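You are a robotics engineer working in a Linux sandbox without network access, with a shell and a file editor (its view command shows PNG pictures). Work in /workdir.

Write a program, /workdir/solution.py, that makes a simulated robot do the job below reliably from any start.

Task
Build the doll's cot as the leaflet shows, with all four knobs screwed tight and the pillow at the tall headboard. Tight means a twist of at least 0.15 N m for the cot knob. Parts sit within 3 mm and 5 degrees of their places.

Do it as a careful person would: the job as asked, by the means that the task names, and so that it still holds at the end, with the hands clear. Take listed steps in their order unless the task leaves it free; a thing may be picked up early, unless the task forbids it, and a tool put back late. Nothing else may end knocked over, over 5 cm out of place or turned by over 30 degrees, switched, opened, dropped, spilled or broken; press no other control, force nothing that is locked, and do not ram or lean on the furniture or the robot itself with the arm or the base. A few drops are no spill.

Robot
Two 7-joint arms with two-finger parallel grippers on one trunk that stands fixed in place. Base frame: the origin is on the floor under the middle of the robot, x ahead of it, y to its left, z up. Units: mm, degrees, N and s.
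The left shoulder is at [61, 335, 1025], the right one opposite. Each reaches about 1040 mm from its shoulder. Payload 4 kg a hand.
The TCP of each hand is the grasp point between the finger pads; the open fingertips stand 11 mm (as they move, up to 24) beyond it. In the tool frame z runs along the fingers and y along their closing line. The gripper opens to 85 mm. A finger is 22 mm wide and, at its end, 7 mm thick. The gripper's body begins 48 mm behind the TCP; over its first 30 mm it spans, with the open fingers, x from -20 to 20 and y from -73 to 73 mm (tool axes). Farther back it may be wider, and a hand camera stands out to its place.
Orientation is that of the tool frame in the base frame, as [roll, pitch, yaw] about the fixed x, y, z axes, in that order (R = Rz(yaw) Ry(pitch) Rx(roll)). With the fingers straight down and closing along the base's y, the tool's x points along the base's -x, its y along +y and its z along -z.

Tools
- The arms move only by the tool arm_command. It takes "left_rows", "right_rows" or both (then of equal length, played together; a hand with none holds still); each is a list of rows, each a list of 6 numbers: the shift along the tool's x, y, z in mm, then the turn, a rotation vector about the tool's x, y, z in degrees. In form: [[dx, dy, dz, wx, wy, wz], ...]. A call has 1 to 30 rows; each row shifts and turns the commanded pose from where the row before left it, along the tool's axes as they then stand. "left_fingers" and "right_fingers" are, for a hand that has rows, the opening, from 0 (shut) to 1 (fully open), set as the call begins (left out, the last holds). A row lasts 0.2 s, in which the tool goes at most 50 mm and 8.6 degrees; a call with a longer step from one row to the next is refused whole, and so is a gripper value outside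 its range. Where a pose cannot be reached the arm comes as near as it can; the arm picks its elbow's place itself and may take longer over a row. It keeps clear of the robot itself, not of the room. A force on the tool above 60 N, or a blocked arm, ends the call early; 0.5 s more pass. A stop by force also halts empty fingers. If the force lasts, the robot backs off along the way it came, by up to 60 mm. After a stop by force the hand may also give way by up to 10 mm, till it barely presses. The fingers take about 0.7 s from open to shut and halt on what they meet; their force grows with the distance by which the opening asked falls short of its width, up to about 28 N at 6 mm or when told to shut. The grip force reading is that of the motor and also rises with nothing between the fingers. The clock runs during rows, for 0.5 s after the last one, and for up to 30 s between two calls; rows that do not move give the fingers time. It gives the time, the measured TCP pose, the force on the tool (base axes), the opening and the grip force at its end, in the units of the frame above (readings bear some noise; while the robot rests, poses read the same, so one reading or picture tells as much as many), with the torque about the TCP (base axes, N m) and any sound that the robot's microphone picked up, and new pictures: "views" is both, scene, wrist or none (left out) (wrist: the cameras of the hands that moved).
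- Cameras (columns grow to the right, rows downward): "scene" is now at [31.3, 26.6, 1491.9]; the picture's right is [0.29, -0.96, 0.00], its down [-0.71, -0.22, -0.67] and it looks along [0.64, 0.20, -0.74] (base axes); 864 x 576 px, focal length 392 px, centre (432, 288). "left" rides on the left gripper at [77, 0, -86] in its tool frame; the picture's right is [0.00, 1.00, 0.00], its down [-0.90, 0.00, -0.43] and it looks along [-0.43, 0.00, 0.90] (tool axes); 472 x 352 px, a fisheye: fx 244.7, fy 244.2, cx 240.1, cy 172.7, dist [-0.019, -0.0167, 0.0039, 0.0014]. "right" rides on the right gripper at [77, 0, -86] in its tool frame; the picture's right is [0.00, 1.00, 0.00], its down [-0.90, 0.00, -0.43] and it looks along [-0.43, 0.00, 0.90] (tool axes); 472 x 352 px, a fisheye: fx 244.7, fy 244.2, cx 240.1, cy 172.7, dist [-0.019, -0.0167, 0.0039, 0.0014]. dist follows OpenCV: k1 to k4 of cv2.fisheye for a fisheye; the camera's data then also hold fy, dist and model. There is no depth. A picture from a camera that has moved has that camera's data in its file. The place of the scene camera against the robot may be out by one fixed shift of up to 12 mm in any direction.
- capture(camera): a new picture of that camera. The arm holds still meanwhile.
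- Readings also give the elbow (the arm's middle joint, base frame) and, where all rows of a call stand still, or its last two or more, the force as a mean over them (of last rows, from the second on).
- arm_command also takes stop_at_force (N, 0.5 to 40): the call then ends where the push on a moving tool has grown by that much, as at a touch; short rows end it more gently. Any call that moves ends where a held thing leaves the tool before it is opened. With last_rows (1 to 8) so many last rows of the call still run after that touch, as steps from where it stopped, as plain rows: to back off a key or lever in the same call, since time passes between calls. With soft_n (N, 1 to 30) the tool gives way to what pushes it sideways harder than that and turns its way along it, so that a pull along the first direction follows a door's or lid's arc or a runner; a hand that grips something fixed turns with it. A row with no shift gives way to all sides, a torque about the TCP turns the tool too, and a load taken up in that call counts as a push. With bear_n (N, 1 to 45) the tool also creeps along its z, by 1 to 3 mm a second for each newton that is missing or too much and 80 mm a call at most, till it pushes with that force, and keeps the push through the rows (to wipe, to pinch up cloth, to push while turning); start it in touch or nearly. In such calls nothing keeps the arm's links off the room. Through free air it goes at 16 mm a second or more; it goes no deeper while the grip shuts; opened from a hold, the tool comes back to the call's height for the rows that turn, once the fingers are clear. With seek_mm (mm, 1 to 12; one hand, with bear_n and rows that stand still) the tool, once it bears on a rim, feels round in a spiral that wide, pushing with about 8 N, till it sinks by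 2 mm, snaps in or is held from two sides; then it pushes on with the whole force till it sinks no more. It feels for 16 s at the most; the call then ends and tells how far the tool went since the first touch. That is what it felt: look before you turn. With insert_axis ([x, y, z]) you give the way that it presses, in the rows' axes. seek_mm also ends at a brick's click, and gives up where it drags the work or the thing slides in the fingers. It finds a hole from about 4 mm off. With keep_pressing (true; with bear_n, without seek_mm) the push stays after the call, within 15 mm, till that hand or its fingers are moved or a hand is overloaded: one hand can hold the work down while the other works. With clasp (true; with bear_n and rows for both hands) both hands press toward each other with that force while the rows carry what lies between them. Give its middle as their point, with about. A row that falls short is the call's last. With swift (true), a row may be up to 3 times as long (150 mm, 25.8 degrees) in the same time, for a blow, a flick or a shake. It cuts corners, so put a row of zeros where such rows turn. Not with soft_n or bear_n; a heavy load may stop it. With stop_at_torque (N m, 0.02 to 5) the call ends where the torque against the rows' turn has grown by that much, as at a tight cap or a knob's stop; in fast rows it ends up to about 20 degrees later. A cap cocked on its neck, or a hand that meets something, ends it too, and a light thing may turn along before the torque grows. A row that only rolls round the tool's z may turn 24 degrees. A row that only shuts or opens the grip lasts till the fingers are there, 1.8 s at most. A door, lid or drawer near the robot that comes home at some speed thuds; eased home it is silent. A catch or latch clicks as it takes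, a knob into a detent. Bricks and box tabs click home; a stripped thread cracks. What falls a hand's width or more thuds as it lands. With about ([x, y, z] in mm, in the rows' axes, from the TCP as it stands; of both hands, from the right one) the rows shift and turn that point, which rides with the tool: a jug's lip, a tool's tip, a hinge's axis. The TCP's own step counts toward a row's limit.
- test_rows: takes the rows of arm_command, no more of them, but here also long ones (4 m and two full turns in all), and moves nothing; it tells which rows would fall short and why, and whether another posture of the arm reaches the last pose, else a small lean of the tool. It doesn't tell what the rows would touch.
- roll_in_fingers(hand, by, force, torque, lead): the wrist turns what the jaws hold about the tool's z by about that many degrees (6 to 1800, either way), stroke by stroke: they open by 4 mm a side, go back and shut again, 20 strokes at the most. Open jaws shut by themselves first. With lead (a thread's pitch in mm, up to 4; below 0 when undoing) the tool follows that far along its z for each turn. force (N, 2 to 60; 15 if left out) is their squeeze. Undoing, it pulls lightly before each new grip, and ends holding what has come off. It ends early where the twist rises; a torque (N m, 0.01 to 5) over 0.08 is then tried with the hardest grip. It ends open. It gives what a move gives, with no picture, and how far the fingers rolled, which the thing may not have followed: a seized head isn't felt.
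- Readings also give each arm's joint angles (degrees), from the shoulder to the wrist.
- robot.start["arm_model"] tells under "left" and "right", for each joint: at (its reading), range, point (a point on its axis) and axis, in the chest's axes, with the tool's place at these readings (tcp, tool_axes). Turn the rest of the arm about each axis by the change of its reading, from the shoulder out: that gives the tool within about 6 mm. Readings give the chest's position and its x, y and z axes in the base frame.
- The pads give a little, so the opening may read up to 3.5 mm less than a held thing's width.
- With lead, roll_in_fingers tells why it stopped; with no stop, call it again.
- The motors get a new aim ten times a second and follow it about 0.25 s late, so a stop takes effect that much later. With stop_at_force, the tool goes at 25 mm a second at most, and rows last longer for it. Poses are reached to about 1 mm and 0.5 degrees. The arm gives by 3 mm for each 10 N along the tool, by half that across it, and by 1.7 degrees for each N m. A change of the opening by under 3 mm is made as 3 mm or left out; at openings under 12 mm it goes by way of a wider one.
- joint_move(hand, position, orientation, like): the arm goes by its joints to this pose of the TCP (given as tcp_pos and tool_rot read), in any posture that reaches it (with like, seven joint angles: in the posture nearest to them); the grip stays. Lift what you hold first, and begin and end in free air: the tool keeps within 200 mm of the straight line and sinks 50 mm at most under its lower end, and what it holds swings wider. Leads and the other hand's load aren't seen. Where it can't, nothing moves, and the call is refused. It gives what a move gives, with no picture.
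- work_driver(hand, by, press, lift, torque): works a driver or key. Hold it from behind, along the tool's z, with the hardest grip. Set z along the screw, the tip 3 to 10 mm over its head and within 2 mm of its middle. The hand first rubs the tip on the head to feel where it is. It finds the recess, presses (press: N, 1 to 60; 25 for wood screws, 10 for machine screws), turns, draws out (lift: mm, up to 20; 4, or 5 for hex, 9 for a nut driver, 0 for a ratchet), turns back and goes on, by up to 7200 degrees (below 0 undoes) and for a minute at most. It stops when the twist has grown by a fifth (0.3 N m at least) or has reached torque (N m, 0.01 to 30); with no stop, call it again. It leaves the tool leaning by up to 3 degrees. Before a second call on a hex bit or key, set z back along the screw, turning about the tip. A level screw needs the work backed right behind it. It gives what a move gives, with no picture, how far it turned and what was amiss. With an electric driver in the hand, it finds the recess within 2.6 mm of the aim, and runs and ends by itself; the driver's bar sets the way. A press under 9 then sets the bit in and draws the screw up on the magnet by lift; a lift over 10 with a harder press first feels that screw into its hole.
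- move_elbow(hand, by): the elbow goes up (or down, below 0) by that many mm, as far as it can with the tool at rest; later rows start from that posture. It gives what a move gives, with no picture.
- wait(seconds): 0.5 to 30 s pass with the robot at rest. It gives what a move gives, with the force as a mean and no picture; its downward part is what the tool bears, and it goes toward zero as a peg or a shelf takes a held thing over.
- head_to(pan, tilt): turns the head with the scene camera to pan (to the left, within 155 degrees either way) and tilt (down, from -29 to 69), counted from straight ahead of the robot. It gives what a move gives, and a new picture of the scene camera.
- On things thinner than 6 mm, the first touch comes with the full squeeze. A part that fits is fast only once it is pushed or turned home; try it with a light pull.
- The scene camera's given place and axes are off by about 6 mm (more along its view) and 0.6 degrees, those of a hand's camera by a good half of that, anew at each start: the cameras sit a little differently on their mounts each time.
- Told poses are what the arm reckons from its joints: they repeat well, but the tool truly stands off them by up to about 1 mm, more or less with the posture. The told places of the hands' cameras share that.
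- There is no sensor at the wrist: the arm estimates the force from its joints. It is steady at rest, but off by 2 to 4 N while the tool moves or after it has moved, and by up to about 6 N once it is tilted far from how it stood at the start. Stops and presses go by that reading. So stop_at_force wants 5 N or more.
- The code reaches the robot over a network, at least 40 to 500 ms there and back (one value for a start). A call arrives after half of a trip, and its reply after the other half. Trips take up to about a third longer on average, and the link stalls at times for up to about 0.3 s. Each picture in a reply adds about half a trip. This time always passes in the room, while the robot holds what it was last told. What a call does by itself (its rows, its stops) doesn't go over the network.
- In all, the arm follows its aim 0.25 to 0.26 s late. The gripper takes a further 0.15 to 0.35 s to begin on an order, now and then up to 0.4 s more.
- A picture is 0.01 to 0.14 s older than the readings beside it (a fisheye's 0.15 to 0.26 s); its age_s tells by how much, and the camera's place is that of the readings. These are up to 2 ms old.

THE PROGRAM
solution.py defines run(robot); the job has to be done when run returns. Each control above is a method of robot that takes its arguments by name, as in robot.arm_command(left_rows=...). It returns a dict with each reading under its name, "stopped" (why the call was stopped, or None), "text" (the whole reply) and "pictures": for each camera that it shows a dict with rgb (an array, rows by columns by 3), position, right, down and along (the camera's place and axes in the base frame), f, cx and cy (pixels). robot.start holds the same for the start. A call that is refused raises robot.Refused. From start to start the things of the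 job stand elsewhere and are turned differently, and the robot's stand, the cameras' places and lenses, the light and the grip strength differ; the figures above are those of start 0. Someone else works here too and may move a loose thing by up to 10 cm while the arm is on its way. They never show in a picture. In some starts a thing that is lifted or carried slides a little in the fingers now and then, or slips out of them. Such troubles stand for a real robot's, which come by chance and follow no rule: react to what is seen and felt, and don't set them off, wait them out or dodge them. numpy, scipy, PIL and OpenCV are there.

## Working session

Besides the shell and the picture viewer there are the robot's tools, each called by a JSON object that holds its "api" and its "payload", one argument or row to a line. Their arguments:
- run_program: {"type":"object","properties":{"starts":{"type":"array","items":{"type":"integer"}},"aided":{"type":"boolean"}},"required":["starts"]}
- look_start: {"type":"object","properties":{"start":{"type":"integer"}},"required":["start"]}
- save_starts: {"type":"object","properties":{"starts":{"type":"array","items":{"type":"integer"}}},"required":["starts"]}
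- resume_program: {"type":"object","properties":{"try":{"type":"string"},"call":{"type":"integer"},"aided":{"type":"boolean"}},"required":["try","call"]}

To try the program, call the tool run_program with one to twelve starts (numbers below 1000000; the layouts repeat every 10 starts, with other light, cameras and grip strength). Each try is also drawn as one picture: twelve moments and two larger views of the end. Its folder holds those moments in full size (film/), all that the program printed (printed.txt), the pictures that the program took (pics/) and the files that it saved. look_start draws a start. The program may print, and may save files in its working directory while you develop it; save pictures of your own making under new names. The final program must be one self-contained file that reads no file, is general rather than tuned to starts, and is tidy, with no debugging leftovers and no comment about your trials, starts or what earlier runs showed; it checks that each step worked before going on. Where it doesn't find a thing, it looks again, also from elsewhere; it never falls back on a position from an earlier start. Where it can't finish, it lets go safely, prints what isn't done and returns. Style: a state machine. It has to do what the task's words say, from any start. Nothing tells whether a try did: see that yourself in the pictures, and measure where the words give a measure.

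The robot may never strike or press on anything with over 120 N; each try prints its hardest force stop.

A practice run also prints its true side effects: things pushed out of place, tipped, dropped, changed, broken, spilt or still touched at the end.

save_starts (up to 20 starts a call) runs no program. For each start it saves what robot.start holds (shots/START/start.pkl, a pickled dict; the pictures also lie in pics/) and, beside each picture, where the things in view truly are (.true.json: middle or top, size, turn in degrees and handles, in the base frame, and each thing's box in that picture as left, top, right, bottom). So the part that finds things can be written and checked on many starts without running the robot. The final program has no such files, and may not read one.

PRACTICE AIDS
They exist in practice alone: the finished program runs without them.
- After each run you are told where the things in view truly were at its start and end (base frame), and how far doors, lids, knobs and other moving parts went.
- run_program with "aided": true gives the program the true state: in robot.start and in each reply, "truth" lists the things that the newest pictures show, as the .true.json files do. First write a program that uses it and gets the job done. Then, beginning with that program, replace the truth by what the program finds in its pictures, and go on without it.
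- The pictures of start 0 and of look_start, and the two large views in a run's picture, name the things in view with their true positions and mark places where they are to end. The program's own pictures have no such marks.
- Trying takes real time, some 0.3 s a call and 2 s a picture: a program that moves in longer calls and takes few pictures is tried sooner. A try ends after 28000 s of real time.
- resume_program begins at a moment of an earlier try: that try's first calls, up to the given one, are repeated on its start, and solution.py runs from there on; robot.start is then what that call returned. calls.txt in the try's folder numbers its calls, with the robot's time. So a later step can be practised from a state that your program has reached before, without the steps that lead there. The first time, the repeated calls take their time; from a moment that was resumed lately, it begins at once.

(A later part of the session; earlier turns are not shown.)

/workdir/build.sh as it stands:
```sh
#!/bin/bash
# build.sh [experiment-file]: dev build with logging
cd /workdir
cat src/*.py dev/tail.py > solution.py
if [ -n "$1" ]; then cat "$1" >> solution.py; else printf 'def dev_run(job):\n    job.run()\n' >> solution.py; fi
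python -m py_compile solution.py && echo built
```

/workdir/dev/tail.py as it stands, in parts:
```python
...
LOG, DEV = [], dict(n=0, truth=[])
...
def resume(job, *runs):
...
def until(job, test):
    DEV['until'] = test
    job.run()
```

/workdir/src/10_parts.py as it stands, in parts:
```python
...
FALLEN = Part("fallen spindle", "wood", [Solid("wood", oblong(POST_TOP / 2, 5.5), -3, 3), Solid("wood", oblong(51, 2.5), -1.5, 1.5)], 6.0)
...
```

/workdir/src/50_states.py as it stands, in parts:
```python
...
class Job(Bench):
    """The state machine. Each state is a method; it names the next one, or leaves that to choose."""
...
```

```bash
cd /workdir && cat src/50_states.py
```

```text
# ---------------------------------------------------------------- the job

LEAN = 18.0   # the hand that sets a board leans by this in the board's plane, for reach
SEARCH = ((0, 0), (0, 0), (1.5, 0), (-1.5, 0), (0, 1.5), (0, -1.5))   # where a part that will not go in is tried
HOPS = [(2 * cos(a), 2 * sin(a)) for a in range(90, 1710, 135)]   # and the same for a rail
RAIL_LEAD = 1.0   # holes that are seen aslant put the rail this much too far along the cot
NECK = 82.0   # a spindle is gripped this high
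HEEL = 58.0   # from the hand's middle to that of the pillow that it pushes
TIP_OVER = 62.0   # a part that lies tipped is turned back by this much at a time
STROKE = 60.0   # the fingers turn a knob by this much at a time, which keeps them off the headboard
WATCH = shift(10, -10, 60 + TIP) @ turn(y=12) @ down((0, 0, 0), -90)   # from where the left hand sees the headboard's feet


def crown_grasp(board, depth):
    """The hand astride the board's crown, in the board's frame."""
    s = board.end
    return aimed((-3 * s, board.top - depth, 0), (s * sin(LEAN), -cos(LEAN), 0), (s, 0, 0))


def leg_grasps():
    """The fingers on either side of a lying board's leg, just short of the panel and of the table."""
    grasps = []
    for lean in range(-5, 50, 5):
        corner = 10.2 + max(0.0, 22 * sin(lean) - 10.5) * cos(lean) / max(sin(lean), 0.1)
        way = np.array([0, sin(lean), -cos(lean)])
        for x in (-ROW_Y, ROW_Y):
            tip = np.array([x, corner - 11 * cos(lean), -6.5 + 11 * abs(sin(lean))])
            grasps.append((abs(lean - 23) + 15 * (lean < 5), aimed(tip - TIP * way, way, (0, 1, 0))))
    return grasps


def top_grasps(tip, yaws, leans=(0,)):
    """The hand from above with its fingertips at that height in the part's frame."""
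    return [(abs(lean), flat(0, 0, tip + 11 * abs(sin(lean)), yaw) @ turn(y=-lean) @ down((0, 0, TIP)))
            for yaw in yaws for lean in leans]


def spread(grasps, places):
    return [(cost + abs(x) / 3, shift(x) @ G) for cost, G in grasps for x in places]


# How each part may be gripped: only to move it, to build it in, and to turn it back when it lies tipped.
GRASPS = {RAIL: spread(top_grasps(-5, (0, 180), (0, 20, -20)), (0, -45, 45, -90, 90)),
          KNOB: top_grasps(-10, range(0, 360, 15), (0, 15, -15, -28)), PILLOW: top_grasps(-7, (0, 180), (0, 15, -15)),
          FALLEN: [(cost + abs(skew), turn(z=skew) @ G) for skew in (0, 30, -30)
                   for cost, G in spread(top_grasps(-4.5, (0, 180), (0, 15, -15, -30, -45, -55)), (0, -25, 25))]}
BUILDING = {RAIL: top_grasps(-5, (0, 180)), KNOB: top_grasps(-11, range(0, 360, 15)), PILLOW: top_grasps(-7, (0, 180), (7,)),
            FOOTBOARD: leg_grasps(), HEADBOARD: leg_grasps(),
            FALLEN: [(cost, turn(z=end) @ shift(-18) @ G) for cost, G in top_grasps(-4.5, (0,), (0, 15, -15)) for end in (0, 180)]}
RIGHTING = {RAIL: top_grasps(-3, (0, 180)), KNOB: [(abs(skew), turn(z=skew) @ G) for skew in (0, 15, -15) for _, G in top_grasps(-6, (90,))]}


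class Job(Bench):
    """The state machine. Each state is a method; it names the next one, or leaves that to choose."""

    def __init__(self, robot):
        super().__init__(robot)
        self.state = "survey"
        self.troubles, self.steps = Counter(), Counter()
        self.unpressed = None   # a board that stands in its holes and is still to be pressed home
        self.stud = None        # where a knob stands that is still to be screwed down
        self.parking = None     # where the load is to be put down, if it is only carried to another place
        self.misses = 0         # how often the load has not gone into its place
        self.laid = False

    def step(self):
        self.state = getattr(self, self.state)() or "choose"

    def run(self):
        while self.state != "end":
            stage = tuple(self.undone())
            self.steps[stage] += 1
            if self.troubles[stage] >= 8 or self.steps[stage] > 120:
                self.state = "give_up"
            try:
                self.step()
            except Trouble as trouble:
                self.note('TROUBLE', self.state, trouble)
                self.troubles[stage] += 1
                self.state = "recover"

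    def undone(self):
        counts = (("boards", 2 - len(self.boards)), ("spindles", 8 - len(self.spindles)), ("rails", 2 - len(self.rails)),
                  ("knobs", 4 - len(self.knobs)), ("pillow", 1 - self.laid))
        return [f"{name} ({count})" for name, count in counts if count]

    def choose(self):
        """The next thing to do, in the leaflet's order."""
        load = self.left.load or self.right.load
        if self.rack is None:
            return "survey"
        if self.unpressed:
            return "press_board"
        if load and self.parking is not None:
            return "park"
        if not self.boards and not load and (self.in_the_way(RAIL, 50) or self.in_the_way(KNOB, 25)):
            return "clear_way"
        if self.boards and not self.rails and not load and self.off_site():
            return "bring_near"
        if len(self.boards) < 2:
            return "show_board" if self.taker.load else "hand_over" if load else "fetch_board"
        if len(self.spindles) < 8:
            return "stand_spindle" if load is FALLEN else "set_spindle" if load else "fetch_spindle" if self.racked else "fetch_fallen"
        if len(self.rails) < 2:
            return "set_rail" if load else "fetch_rail"
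        if len(self.knobs) < 4:
            return "screw" if self.stud else "set_knob" if load else "fetch_knob"
        if not self.laid:
            return "lay_pillow" if load else "nudge" if self.lined_up(self.loose[PILLOW][0]) else "fetch_pillow"
        return "finish"

    def recover(self):
        """Notes what has left the fingers, gets the hands clear and measures the cot anew."""
        for arm in (self.left, self.right):
            arm.rows(STILL * 4)
            if arm.load and not arm.holds(arm.width, 3):
                self.lose(arm)
            if not arm.load:
                arm.grip(min(arm.opening + 14, 85))
                if arm.pose[2, 3] < self.table + 240:
                    arm.move(arm.pose @ shift(z=-50))
        for arm in (self.left, self.right):
            if not arm.load:
                self.home(arm)
        if not self.left.load and not self.right.load:
            self.parking = None
            if self.rack is not None:
                self.find_cot(self.left)
            if self.lost:
                self.loose[self.lost][-1] = self.find(self.lost, self.loose[self.lost][-1])
                self.lost = None

    def give_up(self):
        """Sets down what is held as far from the other things as it can, and gets the hands clear."""
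        for arm in (self.right, self.left):
            with suppress(Trouble):
                if arm.load:
                    points = np.vstack([solid.edges[:, 0] for solid in self.scene(but=arm)])
                    spots = along((590, -60, self.table), (590, 640 if arm is self.left else 100, self.table), 20)
                    spot = max(spots, key=lambda p: norm((points - p)[:, :2]).min())
                    way = spot - place(arm.pose, at(arm.held))
                    self.travel(arm, self.raised(arm, shift(*way) @ arm.pose))
                    arm.feel(-220 * UP, 7)
            with suppress(Trouble):
                arm.let_go(arm.opening + 20)
                arm.move(arm.pose @ shift(z=-50))
            with suppress(Trouble):
                self.home(arm)
        return "end"

    def finish(self):
        for arm in (self.left, self.right):
            self.home(arm)
        return "end"

    # ------------------------------------------------------------ before the first step

    def survey(self):
        self.cot = self.seek([], BASE, 1)[0]
        heights = self.calibrate(self.right, ((300, 0, 0), (300, 60, 0), (300, -50, 0)))
        heights += self.calibrate(self.left, ((300, 0, 10), (270, 80, 0), (270, -80, 0)))
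        self.table = np.median(heights) - PLATE_TOP
        self.cot = flat(*at(self.cot)[:2], self.level(BASE), 135 + wrap(yaw_of(self.cot) - 135, 180))
        views = []
        for part, count in ((RAIL, 2), (KNOB, 4), (PILLOW, 1), (FOOTBOARD, 1), (HEADBOARD, 1)):
            self.loose[part] = self.seek(views, part, count)
        self.rack = self.seek(views, RACK, 1)[0]
        self.note(self.table, {p.name: [(*at(T)[:2].round().tolist(), round(yaw_of(T))) for T in v] for p, v in self.loose.items()}, at(self.rack), at(self.cot), yaw_of(self.cot))

    def calibrate(self, arm, stands):
        """Finds how the camera truly sits: its place by the open pads, its tilt by the level base."""
        shots = [(self.look(arm, at(self.cot), *stand, fingers=85), arm.pose) for stand in stands]
        for _ in range(3):
            for view, _ in shots:
                view.pose = arm.mount
            pads, support = fit([view for view, _ in shots], PADS, np.eye(4), (0, 1, 2, 5))
            mount, bases = inv(pads) @ arm.mount, []
            for view, tool in shots:
                view.pose = tool @ mount
                T, share = fit([view], BASE, self.cot, range(6), reaches=(12, 6, 3, 2, 2))
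                if share > 0.7 and angle(T[:3, 2], UP) < 2.5:
                    bases.append((T, np.degrees(np.cross(T[:3, 2], UP)) @ view.pose[:3, :3]))
            if support < 0.5 or len(bases) < 2:
                raise Trouble(f"the {arm.side} camera could not be set")
            arm.mount = mount @ turn(*np.mean([tilt for _, tilt in bases], axis=0))
        self.note(arm.side, untwist(inv(MOUNT) @ arm.mount), [T[2, 3].round(1) for T, _ in bases])
        self.cot = flat(*at(bases[-1][0]), yaw_of(bases[-1][0]))
        return [T[2, 3] for T, _ in bases]

    def site(self):
        """Where the cot is built: the left hand reaches all of it upright, and the rack is clear of it."""
        return flat(615, min(265.0, self.rack[1, 3] - 240), self.level(BASE), 90)

    def drag_path(self):
        """Poses of the base on its way to the site: toward the robot first, so that it has room to turn."""
        site, swing = self.site(), wrap(90 - yaw_of(self.cot))
        middle = at(site) + [np.clip(self.cot[0, 3] - site[0, 3], 0, abs(swing)), 0, 0]
        return ([flat(*p, yaw_of(self.cot)) for p in along(at(self.cot), middle, 8)]
                + [flat(*middle, a[0]) for a in along([yaw_of(self.cot)], [yaw_of(self.cot) + swing], 2.5)]
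                + [flat(*p, 90) for p in along(middle, at(site), 8)] + [site])

    def in_the_way(self, part, margin):
        shape = np.c_[part.plan[0], np.zeros(len(part.plan[0]))] if part is not RAIL else part.holes
        path = self.drag_path()
        return [i for i, T in enumerate(self.loose[part])
                if min(norm(np.maximum(np.abs(place(inv(B) @ T, shape)[:, :2]) - [134, 78], 0)).min() for B in path) < margin]

    def off_site(self):
        miss = untwist(inv(self.site()) @ self.cot)
        slack = 1 if len(self.boards) < 2 else 3
        return norm(miss[:2]) > 14 * slack or abs(miss[5]) > 5 * slack

    def clear_way(self):
        """Picks up what lies where the cot is to be built."""
        part, blocking = next((part, blocking) for part, margin in ((RAIL, 50), (KNOB, 25))
                              for blocking in [self.in_the_way(part, margin)] if blocking)
        self.ferry(part, blocking[0])

    def siding(self):
        """A free place beyond the rack."""
        return flat(self.rack[0, 3] - 70, self.rack[1, 3] + 235, 0, -90)

    def ferry(self, part, index):
        """Picks up a part that is to lie elsewhere, with a hand that reaches both places."""
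        arm = self.right if part is not RAIL and self.best_grasp(self.right, part, self.loose[part][index], GRASPS[part]) is not None else self.left
        self.carry(arm, part, index, GRASPS[part], self.siding() if part is RAIL else flat(560, 10, 0))

    def carry(self, arm, part, index, grasps, wish):
        self.parking = self.free_spot(self.look(arm, at(wish) + [30, 0, 0], 380, 0, 15, 85), part, self.loose[part][index], wish)
        self.take(arm, part, index, grasps)

    def fetch(self, arm, part, index):
        """Takes the part with that hand, or first brings it to where the hand has reach and room, or turns it upright."""
        tipped = part in self.dropped and part in RIGHTING and self.lies_tipped(part, index)
        grasps = RIGHTING[part] if tipped else BUILDING[part]
        if self.best_grasp(arm, part, self.loose[part][index], grasps, 3) is None:
            self.ferry(part, index)
        elif tipped:
            self.carry(arm, part, index, grasps, self.siding())
            self.parking = self.parking @ turn(x=TIP_OVER)
        else:
            self.take(arm, part, index, grasps)

    def park(self):
        arm = self.left if self.left.load else self.right
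        options = [self.parking @ turn(z=a) for a in np.arange(0, 360 if self.parking[2, 2] > 0.9 else 1, max(arm.load.period, 15))]
        self.put_down(arm, min(options, key=lambda T: abs(arm.joints(T @ inv(arm.held))[6]) / 3 + arm.stretch(T @ inv(arm.held))))
        self.parking = None

    # ------------------------------------------------------------ step 2: the boards

    @property
    def board(self):
        return HEADBOARD if self.boards else FOOTBOARD

    @property
    def taker(self):
        return self.right if self.boards else self.left

    def station(self, rise):
        """Where a board changes hands: face up, with its crown toward the taker and raised by so much."""
        s = self.taker.sign
        return aimed((640, -10 - 50 * s, self.table + 130), (0, -s * sin(rise), cos(rise)), (s, 0, 0))

    def fetch_board(self):
        self.take(self.other(self.taker), self.board, 0, BUILDING[self.board])

    def hand_over(self):
        """The hand that has lifted the board by a leg gives it to the other, which takes it by the crown."""
        board, taker, giver = self.board, self.taker, self.other(self.taker)
        self.travel(giver, self.station(53 - angle(giver.held[:3, 2], -UP) / 2) @ inv(giver.held))
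        if not self.in_hand(giver, giver.view(), (1, 2, 3), reaches=(14, 8, 5, 3, 2, 2), cue="light"):
            raise Trouble(f"the {board.name} is not seen in the hand")
        self.receive(taker, board, giver.pose @ giver.held, crown_grasp(board, 22), 8, 130)

    def receive(self, taker, part, pose, G, width, distance):
        """The taker comes from that distance and grips, at G, the part that the other hand holds at pose."""
        giver, goal = self.other(taker), pose @ G
        taker.move(goal @ shift(z=-distance), goal @ shift(z=-55), fingers=40)
        taker.settle(goal @ shift(z=-55), 0.8)
        if taker.feel(at(goal) - at(taker.pose), 9):
            raise Trouble(f"the {taker.side} hand met the {part.name}")
        taker.grip(0)
        if not taker.holds(width):
            raise Trouble(f"the {taker.side} hand has not got the {part.name}")
        taker.hold(part, inv(G))
        giver.let_go(36)
        giver.move(giver.pose @ shift(z=-60))

    def show_board(self):
        """The free hand's camera measures how the board sits in the other hand."""
        taker, viewer, s = self.taker, self.other(self.taker), self.taker.sign
        if apart(taker.pose @ taker.held, self.station(40)) > 60:
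            self.travel(taker, self.station(40) @ inv(taker.held))
        stand = aimed((0, 0, 0), (0, s * cos(68), -sin(68)), (0, s, 0))
        viewer.move(shift(*place(taker.pose @ taker.held, [0, 45, 0]) - 220 * stand[:3, 2]) @ stand @ turn(y=6) @ shift(*-at(MOUNT)))
        if not self.in_hand(taker, viewer.view(), (0, 1, 5), reaches=(12, 8, 5, 3, 2, 2)):
            raise Trouble(f"the {self.board.name} is not seen in the hand")
        self.home(viewer)
        taker.move(shift(z=70) @ taker.pose)
        return "set_board"

    def plug(self, arm, seat, rest, clear, slack, free, watcher=None):
        """Sets the load into its seat on the cot.

        It first stands the load at rest beside the seat, which tells how far it reaches from the fingers now, and
        looks at it there. Then it comes down from clear over the seat, and has to get within slack of it.
        """
        name = arm.load.name
        self.hover(arm, shift(z=20) @ rest @ inv(arm.held))
        goal = self.cot @ rest @ inv(arm.held)
        arm.settle(shift(z=18) @ goal, 1.0)
        if not arm.feel(-35 * UP, 7, 2.0):
            raise Trouble(f"the {name} is not in the hand")
        self.note(name, 'slid', round(arm.pose[2, 3] - goal[2, 3], 1))
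        arm.held = inv(arm.pose) @ shift(z=goal[2, 3] - arm.pose[2, 3]) @ arm.pose @ arm.held
        view = self.hover(watcher, WATCH, fingers=0) if watcher else arm.view()
        self.in_hand(arm, view, free)
        if watcher:
            watcher.move(self.raised(watcher, self.cot @ shift(60) @ WATCH))
        elif not self.check_cot(arm, view):
            raise Trouble("the cot has moved")
        goal = self.cot @ shift(*SEARCH[self.misses % len(SEARCH)]) @ seat @ inv(arm.held)
        arm.move(shift(z=goal[2, 3] + clear - arm.pose[2, 3]) @ arm.pose, shift(z=clear) @ goal)
        arm.settle(shift(z=clear) @ goal)
        if not -3 < self.lower(arm, goal, slack) < slack:
            self.misses += 1
            if arm.feel(at(goal) + (clear + 10) * UP - at(arm.pose), 6):
                arm.shake(-clear / 2)
            raise Trouble(f"the {name} does not go into its place")
        self.misses = 0

    def lower(self, arm, goal, slack):
        """Lowers the load toward goal; tells how far over it the load has stopped.

        A board that rests on the plate, or a rail on a stud, is shaken. A rail would drag a spindle along, so there it hops.
        """
        hops = list(HOPS[:len(HOPS) if arm.load is RAIL else 2 * isinstance(arm.load, Board)])
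        while True:
            arm.feel((goal[2, 3] - 8 - arm.pose[2, 3]) * UP, 8 + 3 * (self.misses // 2 % 3), 1.5)
            high = arm.pose[2, 3] - goal[2, 3]
            self.note('high', (at(arm.pose) - at(goal)).round(1), arm.read('force'))
            if high < slack or not hops:
                return high
            hop = hops.pop(0)
            if arm.load is RAIL and high < PIN + 1.5:
                arm.move(shift(*hop, high + 4) @ goal)
            else:
                arm.shake(2)

    def set_board(self):
        board, arm = self.board, self.taker
        watcher = self.left if board is HEADBOARD else None
        self.plug(arm, board.seat, shift(0, -8, DOWEL) @ board.seat, DOWEL + 3, 2.5, (0, 2, 4, 5) if watcher else (0,), watcher)
        arm.let_go(30)
        self.boards.append(board)
        self.unpressed = board
        arm.move(arm.pose @ shift(z=-60))

    def press_board(self):
        board = self.unpressed
        arm, s = self.left if board is FOOTBOARD else self.right, board.end
        lean = next((a for a in range(0, 40, 5) if arm.reaches(self.cot @ board.seat @ aimed(
            (0, board.top + 40, 0), (s * sin(a), -cos(a), 0), (0, 0, 1)), 690)), 35)
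        way = np.array([s * sin(lean), -cos(lean), 0])
        tips = [board.seat @ aimed([0, board.top + 7 * sin(lean), 0] - TIP * way, way, (0, 0, side)) for side in (1, -1)]
        goal = min(tips, key=lambda T: abs(arm.joints(self.cot @ T)[6]))
        self.home(self.other(arm))
        self.hover(arm, shift(z=25) @ goal, fingers=0)
        goal = self.cot @ goal
        arm.move(shift(z=14) @ goal)
        arm.feel(-25 * UP, 8, 3.0)
        for force in (22, 38):
            arm.feel(-40 * UP, force, 2.5)
            high = arm.pose[2, 3] - goal[2, 3]
            self.note('press', force, at(arm.pose) - at(goal), arm.read('force'))
            if high < 1.5:
                break
        arm.move(shift(z=40) @ goal)
        if not -4 < high < 1.5:
            raise Trouble(f"the {board.name} is not home")
        self.unpressed = None

    def bring_near(self):
        """Slides the base to the site by its footboard."""
        arm, grasp = self.left, FOOTBOARD.seat @ crown_grasp(FOOTBOARD, 32)
        self.home(self.right)
        self.hover(arm, grasp @ shift(z=-65), fingers=30)
        arm.move(self.cot @ grasp @ shift(z=-60))
        if arm.feel(at(self.cot @ grasp) - at(arm.pose), 9):
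            raise Trouble("the hand met the footboard")
        arm.grip(0)
        if not arm.holds(8):
            raise Trouble("the footboard is not between the fingers")
        path = [arm.pose] + [B @ inv(self.cot) @ arm.pose for B in self.drag_path()]
        arm.rows([untwist(inv(a) @ b) for a, b in zip(path, path[1:])])
        self.cot, self.unpressed = self.site(), FOOTBOARD
        arm.grip(30)
        arm.move(arm.pose @ shift(z=-70))
        self.find_cot(arm)

    # ------------------------------------------------------------ step 3: the spindles

    def fetch_spindle(self):
        arm = self.left
        self.home(self.right)
        grasp = down((0, 0, NECK), 0 if self.rack[1, 0] > 0 else 180)
        hole = self.racked[0]
        self.travel(arm, self.rack @ shift(*hole) @ shift(z=45) @ grasp, fingers=26)
        T, support = fit([arm.view()], RACK, self.rack, around=self.scene(but=self.rack))
        if support < 0.4 or apart(T, self.rack) > 9:
            self.rack = self.find(RACK, self.rack)
            raise Trouble("the rack is not where it was seen")
        self.rack = T
        goal = self.rack @ shift(*hole) @ grasp
        arm.settle(shift(z=40) @ goal, 0.6)
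        if arm.feel(at(goal) - at(arm.pose), 9):
            raise Trouble("the fingers met a spindle")
        arm.settle(goal, 0.6)
        arm.grip(0)
        self.racked.pop(0)
        if not arm.holds(11.7):
            raise Trouble("no spindle is between the fingers")
        arm.hold(SPINDLE, inv(grasp) @ turn(z=yaw_of(grasp)))
        self.lift(arm)

    def fetch_fallen(self):
        """Takes a spindle that is missing from the rack from wherever it has rolled to."""
        if not self.loose[FALLEN]:
            self.loose[FALLEN].append(self.find(FALLEN, self.cot.copy()))
        self.fetch(self.right, FALLEN, 0)

    def stand_spindle(self):
        """The right hand holds the fallen spindle upright, and the left takes it from above."""
        giver = self.right
        held = like(giver.held, np.eye(4), 180) @ shift(-POST_TOP / 2) @ turn(y=90)
        self.travel(giver, flat(600, 170, self.table + 205, 43) @ inv(held))
        self.receive(self.left, SPINDLE, giver.pose @ held, down((0, 0, NECK)), 11.7, 75)
        self.home(giver)

    def set_spindle(self):
        arm = self.left
        hole = next((x, y) for y in (-ROW_Y, ROW_Y) for x in SPINDLE_X if (x, y) not in self.spindles)
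        self.plug(arm, shift(*hole), shift(*hole) @ shift(-14, 0, PIN), PIN + 3, 3, (0, 1))
        arm.let_go(26)
        self.spindles.append(hole)
        arm.move(shift(z=50) @ arm.pose)

    # ------------------------------------------------------------ step 4: the rails

    def fetch_rail(self):
        self.fetch(self.left, RAIL, 0)

    def set_rail(self):
        arm = self.left
        row = next(y for y in (-ROW_Y, ROW_Y) if y not in self.rails)
        seat = flat(RAIL_LEAD, row, RAIL_TOP - RAIL.height, yaw_of(arm.held))
        self.plug(arm, seat, shift(7, 0, STUD_TOP - POST_TOP) @ seat, STUD_TOP - POST_TOP + 3, 1.5, (0, 1, 5))
        arm.let_go(32)
        self.rails.append(row)
        arm.move(shift(z=50) @ arm.pose)

    # ------------------------------------------------------------ step 5: the knobs

    def fetch_knob(self):
        self.fetch(self.left, KNOB, np.argmin([self.left.stretch(down(at(T))) for T in self.loose[KNOB]]))

    def set_knob(self):
        arm = self.left
        x, y = next((x, y) for x in (POST_X, -POST_X) for y in (ROW_Y, -ROW_Y) if (x, y) not in self.knobs)
        arm.held = shift(*at(arm.held)) @ turn(x=180)
        seat = flat(x, y, RAIL_TOP + BALL_UP + THREAD, -90)
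        self.plug(arm, seat, shift(-28 * np.sign(x), 0, -THREAD) @ seat, 6, 1.2, (0,))
        arm.roll(STROKE / 2, push=1.0)
        arm.let_go(35)
        self.stud = x, y
        for stroke in range(int((THREAD / PITCH - 1) * 360 / STROKE)):
            if stroke % 6 == 0:
                self.link.call("move_elbow", hand=arm.side, by=200)
                arm.move(self.cot @ self.astride(self.stud) @ turn(z=STROKE))
            arm.roll(-STROKE, fingers=35)
            arm.roll(STROKE, fingers=0)
            if not arm.holds(24):
                arm.hold(KNOB, shift(z=TIP - 6))
                self.lose(arm)
                self.stud = None
                raise Trouble("the knob is not on its stud")
        arm.grip(35)

    def astride(self, stud):
        """The hand round the knob on that stud at the beginning of a stroke, in the cot's frame."""
        return shift(*stud, RAIL_TOP + BALL_UP - 6) @ down((0, 0, TIP), STROKE / 2 - 90)

    def screw(self):
        """Turns the knob stroke by stroke till it resists, then on with the hardest grip, till it resists for good."""
        arm = self.left
        self.hover(arm, shift(z=30) @ self.astride(self.stud), fingers=35)
        start = self.cot @ self.astride(self.stud)
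        arm.settle(shift(z=30) @ start, 0.6)
        if arm.feel(at(start) - at(arm.pose), 9):
            raise Trouble("the fingers met the knob")
        forced = False
        for stroke in range(int(1.5 * THREAD / PITCH * 360 / STROKE)):
            if stroke % 6 == 0:
                self.link.call("move_elbow", hand=arm.side, by=200)
            arm.move(start)
            reply = self.link.call("roll_in_fingers", hand=arm.side, by=STROKE, force=15, torque=0.2, lead=PITCH)
            resists = reply["stopped"]
            if resists:
                self.note('roll', stroke, reply["stopped"], reply["fingers rolled"])
            if resists and forced:
                break
            forced = bool(resists)
            if resists:
                arm.move(start)
                arm.grip(0)
                arm.roll(0.7 * STROKE, step=5)
                self.note('hard', arm.read('torque')[2], arm.read('grasp_force'))
                arm.grip(35)
        else:
            raise Trouble("the knob does not get tight")
        top = shift(z=6 + BALL) @ start
        arm.move(shift(z=14) @ top)
        arm.grip(0)
        arm.feel(-22 * UP, 6, 2.0)
        high = arm.pose[2, 3] - top[2, 3]
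        self.note('knob high', round(high, 1))
        arm.move(shift(z=25) @ top)
        if abs(high) > 2.5:
            raise Trouble("the knob is not down on the rail")
        self.knobs.append(self.stud)
        self.stud = None

    # ------------------------------------------------------------ step 6: the pillow

    def lined_up(self, pillow):
        """Whether the pillow lies across the mattress so that a push brings it to its place."""
        x, y, _, _, _, yaw = untwist(inv(self.cot) @ pillow)
        return self.in_cot(pillow) and (x < -45 or x < 0 and abs(y) < 6 and abs(wrap(yaw - 90, 180)) < 8)

    def fetch_pillow(self):
        self.fetch(self.left, PILLOW, 0)

    def lay_pillow(self):
        """Lays the pillow on the mattress, as near to the headboard as the hand has room."""
        arm = self.left
        seat = flat(-28, 0, MATTRESS_TOP + PILLOW.height, yaw_of(arm.held) - 90)
        self.hover(arm, shift(z=125) @ seat @ inv(arm.held))
        goal = self.cot @ seat @ inv(arm.held)
        arm.move(shift(z=100) @ goal)
        arm.settle(shift(z=100) @ goal, 0.7)
        arm.feel(-80 * UP, 9)
        arm.settle(shift(z=20) @ goal, 0.5)
        arm.feel(-20.5 * UP, 7, 3.0)
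        self.note('pillow', at(arm.pose) - at(goal), arm.opening, arm.read('grasp_force'))
        arm.let_go(56)
        self.loose[PILLOW].append(self.cot @ seat)
        arm.move(shift(z=60) @ arm.pose, shift(z=125) @ arm.pose)

    def nudge(self):
        """Pushes the pillow along the mattress with the back of a finger, in stages, and steers it by that finger."""
        arm, hand = self.left, down((0, 0, MATTRESS_TOP + 2 + TIP), -90)
        heel, pushed = HEEL, None
        for _ in range(8):
            view = self.hover(arm, shift(0, 12, 135) @ hand, fingers=48)
            guess = self.loose[PILLOW][0]
            T, support = fit([view], PILLOW, guess, around=self.scene(but=guess), reaches=(14, 8, 5, 3, 2, 2))
            if support < 0.5:
                raise Trouble("the pillow is not seen on the mattress")
            self.loose[PILLOW][0] = T
            x, y, _ = place(inv(self.cot), at(T))
            askew = wrap(yaw_of(inv(self.cot) @ T) - 90, 180)
            self.note('pillow at', round(x, 1), round(y, 1), round(askew, 1), round(support, 2), pushed and round(pushed - x, 1))
            heel, left = heel if pushed is None else pushed - x, x - PILLOW_X
            if left < 1.2:
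                if np.hypot(left, y) > 3 or abs(askew) > 5:
                    raise Trouble("the pillow is off its place")
                self.laid = True
                return
            length = left if left < 10 else min(left - 6, 25)
            line = self.cot @ flat(x, y, 0, 0 if left < 10 else np.clip(heading((left - 6, y)), -5, 5))
            start = line @ shift(heel + 5) @ hand
            arm.move(shift(z=100) @ start)
            if arm.feel(at(start) - at(arm.pose), 9):
                raise Trouble("the fingers met something in the cot")
            arm.settle(start, 0.6)
            arm.feel(at(line @ shift(heel - length) @ hand) - at(arm.pose), 9, 3.0)
            pushed = place(inv(self.cot), at(arm.pose))[0]
            self.loose[PILLOW][0] = line @ shift(-length) @ inv(line) @ T
            back = line @ shift(6) @ inv(line) @ arm.pose
            arm.move(back, shift(z=135) @ back)
        raise Trouble("the pillow does not get to the headboard")
```

```bash
cd /workdir && cat dev/e9.py; echo ------; cat dev/e10.py; echo ------; cat dev/e11.py; echo -----; cat dev/ed.py; cat dev/tr.sh; cat dev/m.py; cat dev/t52.py; ls runs | tail -30; ls dev
```

```text
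def dev_run(job):
    resume(job,'040_start48','040_start45','040_start53','040_start50')
    global SEARCH
    board=job.board; arm=job.taker
    def lower(arm, goal):
        log=[]
        for k in range(3):
            arm.feel((goal[2,3]-8-arm.pose[2,3])*UP,8,1.5)
            high=arm.pose[2,3]-goal[2,3]; log.append((at(arm.pose)-at(goal)).round(1).tolist())
            if high<2.5 or k==2: break
            arm.shake(2)
        print(SEARCH[0], log, [(t['name'][4:8],[round(c) for c in t['centre']],t['yaw']) for t in DEV['truth'] if t['name'][4:8] in ('base',)])
        return 99
    job.lower=lower
    for miss in [(-0.7,0),(1.3,0),(-2.7,0),(-0.7,2),(-0.7,-2),(1,1.5),(-2.5,-1.5),(2.3,0)]:
        SEARCH=(miss,); job.misses=0
        job.show_board()
        try: job.set_board()
        except Trouble as t:
            if 'does not go' not in str(t): print(t)
        job.recover()
------
def shown(job,kind):
    job.link.call('capture',camera='scene')
    print(' '.join(f"({t['centre'][0]:.0f},{t['centre'][1]:.0f},{t['centre'][2]:.0f})@{t.get('yaw')}/{t.get('tilt')}" for t in DEV['truth'] if kind in t['name'] and (t.get('tilt') or kind=='knob')))
def dev_run(job):
    resume(job,'040_start40','040_start47','040_start53')
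    arm=job.left
    for k,f in enumerate((0.0,0.3,0.55,0.8,0.95,0.7)):
        job.fetch_spindle()
        hole=[(x, y) for y in (-ROW_Y, ROW_Y) for x in SPINDLE_X][len(job.spindles)+k]
        T=job.raised(arm,job.cot@shift(*hole)@shift(-14,0,PIN+20)@inv(arm.held)); A=job.raised(arm,arm.pose)
        mid=frame(at(A)+f*(at(T)-at(A)),T[:3,:3])
        arm.move(A,mid)
        with suppress(Trouble): arm.move(T,fingers=26)
        arm.let_go(26); arm.rows(STILL*10)
        job.home(arm); print(f,end=' '); shown(job,'spindle')
    for x,y,d,yaw in OVERVIEWS:
        a=job.left if y>200 else job.right
        job.home(job.other(a)); job.look(a,(x,y),d,yaw,25,85)
    job.home(job.left); job.home(job.right)
------
def shown(job,kind):
    job.link.call('capture',camera='scene')
    print(' '.join(f"({t['centre'][0]:.0f},{t['centre'][1]:.0f},{t['centre'][2]:.0f})@{t.get('yaw')}/{t.get('tilt')}" for t in DEV['truth'] if kind in t['name']))
def dev_run(job):
    resume(job,'040_start40','040_start47','040_start53')
    arm=job.left
    for k,h in enumerate((40,80,120,140,100,140)):
        try:
            job.fetch_rail()
            if job.parking is not None: job.park(); job.fetch_rail()
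            A=job.raised(arm,arm.pose)
            arm.move(shift(z=h-40)@arm.pose)
            with suppress(Trouble): arm.move(A@shift(z=-20),fingers=22)
            job.lose(arm); job.home(arm); print(h,end=' '); shown(job,'rail')
        except Trouble as t: print(t); job.recover()
    for k,f in enumerate((-0.5,0.0,0.4,0.8)):
        try:
            job.fetch_knob()
            if job.parking is not None: job.park(); job.fetch_knob()
            T=job.raised(arm,job.cot@shift(94,66,140)@down((0,0,0),-90)); A=job.raised(arm,arm.pose)
            if f<0: arm.move(shift(z=50)@arm.pose); T=A
            else: arm.move(A,frame(at(A)+f*(at(T)-at(A)),T[:3,:3]))
            with suppress(Trouble): arm.move(T,fingers=36)
            arm.let_go(36); arm.rows(STILL*10)
            job.home(arm); print(f,end=' '); shown(job,'knob')
        except Trouble as t: print(t); job.recover()
    for x,y,d,yaw in OVERVIEWS:
        a=job.left if y>200 else job.right
        job.home(job.other(a)); job.look(a,(x,y),d,yaw,25,85)
    job.home(job.left); job.home(job.right)
-----
def sub(f,a,b):
    f='/workdir/src/'+{'g':'00_geometry','p':'10_parts','v':'20_vision','a':'30_arm','j':'40_job','s':'50_states'}[f]+'.py'
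    s=open(f).read(); assert s.count(a)==1,(f,s.count(a),a); open(f,'w').write(s.replace(a,b))
def between(f,a,b,new):
    f='/workdir/src/'+{'g':'00_geometry','p':'10_parts','v':'20_vision','a':'30_arm','j':'40_job','s':'50_states'}[f]+'.py'
    s=open(f).read(); assert s.count(a)==1,(f,s.count(a),a); i=s.index(a); j=s.index(b,i+1) if b else len(s); open(f,'w').write(s[:i]+new+s[j:])
#!/bin/bash
# tr.sh RUN from to : compact trace
awk -v a=$2 -v b=$3 '/^[0-9]+ /{n=$1} n>=a&&n<=b' $(ls -d /workdir/runs/$1 2>/dev/null || ls -d /workdir/runs/$1* | head -1)/trace.txt | sed -E 's/ arm_c / /; s/<step<dev_step//; s/<dev_step//; s/<step//; s/ r \[[^]]*\] F/ F/; s/ M \[[^]]*\]//; s/spin\((580|620),[0-9]+,798\)@[-0-9.]+\/0 ?//g; s/(left|right)_//g' | cut -c1-${4:-250}
exec(open('/workdir/dev/v.py').read())
L=load(sys.argv[1]); ns=[]
for a in sys.argv[4:]:
    if '-' in a: lo,hi=map(int,a.split('-')); ns+=[n for n in L if lo<=n<=hi]
    else: ns.append(int(a))
mont([L[n][3]['rgb'][:,:,::-1].copy() for n in ns],int(sys.argv[2]),'/workdir/pics/m.png',float(sys.argv[3]),[f"{n} {'<'.join(L[n][1].split('<')[1:3])}" for n in ns])
exec(open('/workdir/dev/v.py').read())
exec(open('/workdir/dev/t46.py').read().split("\n",1)[1].split("if __name__")[0]) if False else None
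class J(Job):
    def __init__(s,st):
        class R: start={}
        Job.__init__(s,R); d=dict(st); l,r=d.pop('arms'); s.left.__dict__.update(l); s.right.__dict__.update(r); s.__dict__.update(d); s.loose.setdefault(FALLEN,[])
    def note(s,*a): print(*a)
def views(run,calls):
    L=load(run); st=state(run)
    return J(st),[View(L[n][3],tool(L[n])@st['arms'][0 if L[n][2]=='left' else 1]['mount']) for n in calls]
if __name__=='__main__':
    import time
    job,vs=views('042_start40',(251,255,257,259,262,264))
    for v in vs:
        t=time.time(); known=job.scene()
        print([(g,*at(T).round()[:2].tolist(),round(yaw_of(T)),bool(first_hit(known,v.eye,at(T)[None])[0]>1 and job.in_cot(T)==(g>0))) for g in (0,48) for T in job.spot([v],FALLEN,np.array([120,-235]),np.array([1120,765]),4,g)],round(time.time()-t,1))
    job,vs=views('043_start40',(480,484,486,488,491,493))
    job.loose[KNOB]=[]; known=job.scene()
    for v in vs:
        print([(g,*at(T).round()[:2].tolist(),bool(first_hit(known,v.eye,at(T)[None])[0]>1 and job.in_cot(T)==(g>0))) for g in (0,48) for T in job.spot([v],KNOB,np.array([120,-235]),np.array([1120,765]),4,g)])
    for p,k in (((615,-52,753),(1,2,3)),((613,121,753),(1,2,3)),((598,240,801),(0,4,5))):
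        T,s=fit([vs[i] for i in k],KNOB,flat(*p),(0,1,2),known); a=knob_axis([vs[i] for i in k],at(T),known); print(at(T),s,angle(a,UP),heading(a))
036_start40
036_start41
036_start42
036_start43
036_start44
036_start45
036_start46
036_start47
036_start48
036_start49
036_start55
036_start58
037_start46
038_start46
039_start49
040_start40
040_start45
040_start46
040_start47
040_start48
040_start49
040_start50
040_start51
040_start52
040_start53
040_start54
040_start56
041_start48
042_start40
043_start40
G.pkl
base0.py
cal.pkl
cam.py
corr0.npy
corr1.npy
e1.py
e10.py
e11.py
e2.py
e3.py
e4.py
e5.py
e6.py
e7.py
e8.py
e9.py
ed.py
lib.py
m.py
mont.py
t1.py
t10.py
t11.py
t12.py
t13.py
t14.py
t15.py
t16.py
t2.py
t20.py
t21.py
t22.py
t23.py
t24.py
t25.py
t26.py
t27.py
t28.py
t29.py
t3.py
t4.py
t40.py
t41.py
t42.py
t43.py
t45.py
t46.py
t47.py
t48.py
t49.py
t5.py
t50.py
t51.py
t52.py
t6.py
t7.py
t8.py
t9.py
tail.py
tr.sh
v.py
```

```bash
cd /workdir && tail -5 runs/042_start40/calls.txt | cut -c1-200; cat runs/042_start40/printed.txt | cut -c1-400; head -3 runs/042_start40/calls.txt | cut -c1-200; cat > dev/e12.py <<'EOF'
def dev_run(job):
    resume(job,'042_start40')
    job.loose.setdefault(FALLEN, []); DEV['loud']=1
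    job.racked_true=list(job.racked)
    job.state='choose'
    _choose=job.choose
    def choose():
        s=_choose()
        return 'fetch_fallen' if s=='fetch_spindle' else s
    job.choose=choose
    until(job, lambda: len(job.spindles)>=4 or sum(job.troubles.values())>=5)
EOF
./build.sh dev/e12.py
```

```text
261 521.9 s arm_command
262 522.7 s arm_command
263 526.3 s arm_command
264 527.2 s arm_command
265 530.1 s joint_move
restored state of call 169
040_start40 169 fetch_spindle 0.42
0.0 (799,317,746)@-33.0/90
0.3 (913,245,746)@172.0/90 (799,317,746)@-33.0/90
0.55 (913,245,746)@172.0/90 (742,263,746)@-49.0/90 (801,316,746)@-29.0/90
0.8 (778,237,752)@34.0/98 (913,245,746)@172.0/90 (742,263,746)@-49.0/90 (801,316,746)@-29.0/90
0.95 (778,237,752)@34.0/98 (913,245,746)@172.0/90 (180,73,80)@-107.0/5 (742,263,746)@-49.0/90 (801,316,746)@-29.0/90
0.7 (564,172,813)@-109.0/29 (778,237,752)@34.0/98 (913,245,746)@172.0/90 (179,74,80)@-107.0/5 (742,263,746)@-49.0/90 (801,316,746)@-29.0/90
END ['spindles (8)', 'rails (2)', 'knobs (4)', 'pillow (1)']
1 7.5 s joint_move
2 13.4 s arm_command
3 14.3 s arm_command
built
```

{"api": "resume_program", "payload": {
  "try": "042_start40",
  "call": 265,
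  "aided": true
}}

```text
start 40: the program ran to its end; ended at 530 s after 0 calls; force stops 0; side effects: cot spindle on the floor; picture: runs/044_start40/film.png
truly, at the start (base frame, mm): cot base middle [803.0, 255.0, 764.0], turned -98.0 degrees; cot headboard middle [749.0, 549.0, 748.0], turned -168.0 degrees; cot footboard middle [829.0, -23.0, 748.0], turned -147.0 degrees; cot spindle middle [580.0, 565.0, 798.0], turned -90.0 degrees; cot spindle middle [580.0, 525.0, 798.0], turned -90.0 degrees; cot spindle middle [580.0, 485.0, 798.0], turned -90.0 degrees; cot spindle middle [580.0, 445.0, 798.0], turned -90.0 degrees; cot spindle middle [620.0, 565.0, 798.0], turned -90.0 degrees; cot spindle middle [620.0, 525.0, 798.0], turned -90.0 degrees; cot spindle middle [620.0, 485.0, 798.0], turned -90.0 degrees; cot spindle middle [620.0, 445.0, 798.0], turned -90.0 degrees; cot rail middle [555.0, 241.0, 747.0], turned -78.0 degrees; cot rail middle [632.0, 232.0, 747.0], turned 95.0 degrees; cot pillow middle [641.0, -93.0, 751.0], turned -64.0 degrees; cot knob middle [538.0, 73.0, 754.0], turned 165.0 degrees; cot knob middle [556.0, -6.0, 754.0], turned -109.0 degrees
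truly, at the end (base frame, mm): cot base middle [620.0, 266.0, 764.0], turned -89.0 degrees; cot headboard middle [622.0, 144.0, 828.0], turned -89.0 degrees; cot footboard middle [618.0, 388.0, 820.0], turned 91.0 degrees; cot spindle middle [580.0, 565.0, 798.0], turned -90.0 degrees; cot spindle middle [564.0, 172.0, 813.0], turned -109.0 degrees; cot spindle middle [778.0, 237.0, 752.0], turned 34.0 degrees; cot spindle middle [913.0, 245.0, 746.0], turned 172.0 degrees; cot spindle middle [620.0, 565.0, 798.0], turned -90.0 degrees; cot spindle middle [178.0, 75.0, 80.0], turned -107.0 degrees; cot spindle middle [742.0, 263.0, 746.0], turned -49.0 degrees; cot spindle middle [801.0, 316.0, 746.0], turned -29.0 degrees; cot rail middle [537.0, 742.0, 747.0], turned 90.0 degrees; cot rail middle [585.0, 742.0, 747.0], turned -90.0 degrees; cot pillow middle [641.0, -93.0, 751.0], turned -64.0 degrees; cot knob middle [538.0, 73.0, 754.0], turned 165.0 degrees; cot knob middle [556.0, -6.0, 754.0], turned -109.0 degrees
restored state of call 265
042_start40 265 fetch_spindle 0.14
Traceback (most recent call last):
  File "solution.py", line 1649, in run
    dev_run(job)
    ~~~~~~~^^^^^
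  File "solution.py", line 1677, in dev_run
    until(job, lambda: len(job.spindles)>=4 or sum(job.troubles.values())>=5)
    ~~~~~^^^^^^^^^^^^^^^^^^^^^^^^^^^^^^^^^^^^^^^^^^^^^^^^^^^^^^^^^^^^^^^^^^^^
  File "solution.py", line 1666, in until
    job.run()
    ~~~~~~~^^
  File "solution.py", line 1062, in run
    self.step()
    ~~~~~~~~~^^
  File "solution.py", line 1625, in dev_step
    if self.state != 'choose': snapshot(self); self.note('==', self.state)
                               ~~~~~~~~^^^^^^
  File "solution.py", line 1636, in snapshot
    with open('states.pkl', 'ab') as f: P(f).dump((DEV['n'], d))
                                        ~~~~~~~~~^^^^^^^^^^^^^^^
AttributeError: Can't get local object 'dev_run.<locals>.choose'
END ['spindles (8)', 'rails (2)', 'knobs (4)', 'pillow (1)']
```

```bash
cd /workdir && cat > dev/e12.py <<'EOF'
def dev_run(job):
    resume(job,'042_start40')
    job.loose.setdefault(FALLEN, []); DEV['loud']=1
    job.state='choose'
    _choose=Job.choose
    def choose(self):
        s=_choose(self)
        return 'fetch_fallen' if s=='fetch_spindle' else s
    Job.choose=choose
    job.spindles=[(-72.0,66.0)][:0]
    until(job, lambda: len(job.spindles)>=4 or sum(job.troubles.values())>=5)
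EOF
./build.sh dev/e12.py
```

```text
built
```

{"api": "resume_program", "payload": {
  "try": "042_start40",
  "call": 265,
  "aided": true
}}

```text
start 40: the program ran to its end; ended at 1081 s after 280 calls; force stops 0; side effects: cot spindle on the floor; picture: runs/045_start40/film.png
truly, at the start (base frame, mm): cot base middle [803.0, 255.0, 764.0], turned -98.0 degrees; cot headboard middle [749.0, 549.0, 748.0], turned -168.0 degrees; cot footboard middle [829.0, -23.0, 748.0], turned -147.0 degrees; cot spindle middle [580.0, 565.0, 798.0], turned -90.0 degrees; cot spindle middle [580.0, 525.0, 798.0], turned -90.0 degrees; cot spindle middle [580.0, 485.0, 798.0], turned -90.0 degrees; cot spindle middle [580.0, 445.0, 798.0], turned -90.0 degrees; cot spindle middle [620.0, 565.0, 798.0], turned -90.0 degrees; cot spindle middle [620.0, 525.0, 798.0], turned -90.0 degrees; cot spindle middle [620.0, 485.0, 798.0], turned -90.0 degrees; cot spindle middle [620.0, 445.0, 798.0], turned -90.0 degrees; cot rail middle [555.0, 241.0, 747.0], turned -78.0 degrees; cot rail middle [632.0, 232.0, 747.0], turned 95.0 degrees; cot pillow middle [641.0, -93.0, 751.0], turned -64.0 degrees; cot knob middle [538.0, 73.0, 754.0], turned 165.0 degrees; cot knob middle [556.0, -6.0, 754.0], turned -109.0 degrees
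truly, at the end (base frame, mm): cot base middle [622.0, 266.0, 764.0], turned -89.0 degrees; cot headboard middle [625.0, 144.0, 828.0], turned -89.0 degrees; cot footboard middle [619.0, 387.0, 820.0], turned 91.0 degrees; cot spindle middle [580.0, 565.0, 798.0], turned -90.0 degrees; cot spindle middle [572.0, 171.0, 812.0], turned -109.0 degrees; cot spindle middle [687.0, 291.0, 814.0], turned 46.0 degrees; cot spindle middle [913.0, 245.0, 746.0], turned 172.0 degrees; cot spindle middle [620.0, 565.0, 798.0], turned -90.0 degrees; cot spindle middle [690.0, 195.0, 814.0], turned 77.0 degrees; cot spindle middle [688.0, 244.0, 814.0], turned -44.0 degrees; cot rail middle [537.0, 742.0, 747.0], turned 90.0 degrees; cot rail middle [585.0, 742.0, 747.0], turned -90.0 degrees; cot pillow middle [641.0, -93.0, 751.0], turned -64.0 degrees; cot knob middle [538.0, 73.0, 754.0], turned 165.0 degrees; cot knob middle [556.0, -6.0, 754.0], turned -109.0 degrees; cot knob middle [681.0, 53.0, 754.0], turned -43.0 degrees
restored state of call 265
042_start40 265 fetch_spindle 0.14
[265 530.1] == fetch_fallen
[282 555.0] == park
[286 562.8] == fetch_fallen
[305 591.4] == stand_spindle
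[315 619.0] == set_spindle
[324 635.6] high [ 0.2  0.4 -0.1] [-1.0, 2.5, 0.9]
[326 637.9] == fetch_fallen
[345 683.8] TROUBLE fetch_fallen the fallen spindle is out of the right hand's reach
[345 683.8] == recover
[351 692.5] == fetch_fallen
[370 722.6] == park
[374 731.2] == fetch_fallen
[387 752.9] == stand_spindle
[395 778.3] == set_spindle
[403 794.3] high [ 0.6  0.5 -0.4] [0.2, 1.3, -0.5]
[405 796.7] == fetch_fallen
[424 842.3] TROUBLE fetch_fallen the fallen spindle is out of the right hand's reach
[424 842.3] == recover
[430 850.9] == fetch_fallen
[450 885.3] == park
[454 893.5] == fetch_fallen
[465 915.4] == stand_spindle
[472 939.3] == set_spindle
[480 954.9] high [-0.4  0.1 -0.2] [-0.6, 3.4, 0.6]
[482 957.4] == fetch_fallen
[501 1004.3] TROUBLE fetch_fallen the fallen spindle is out of the right hand's reach
[501 1004.3] == recover
[507 1013.0] == fetch_fallen
[520 1034.0] TROUBLE fetch_fallen the fallen spindle is not between the fingers
[520 1034.0] == recover
[529 1053.4] == fetch_fallen
[545 1080.8] TROUBLE fetch_fallen the fallen spindle is not between the fingers
END ['spindles (5)', 'rails (2)', 'knobs (4)', 'pillow (1)']
```

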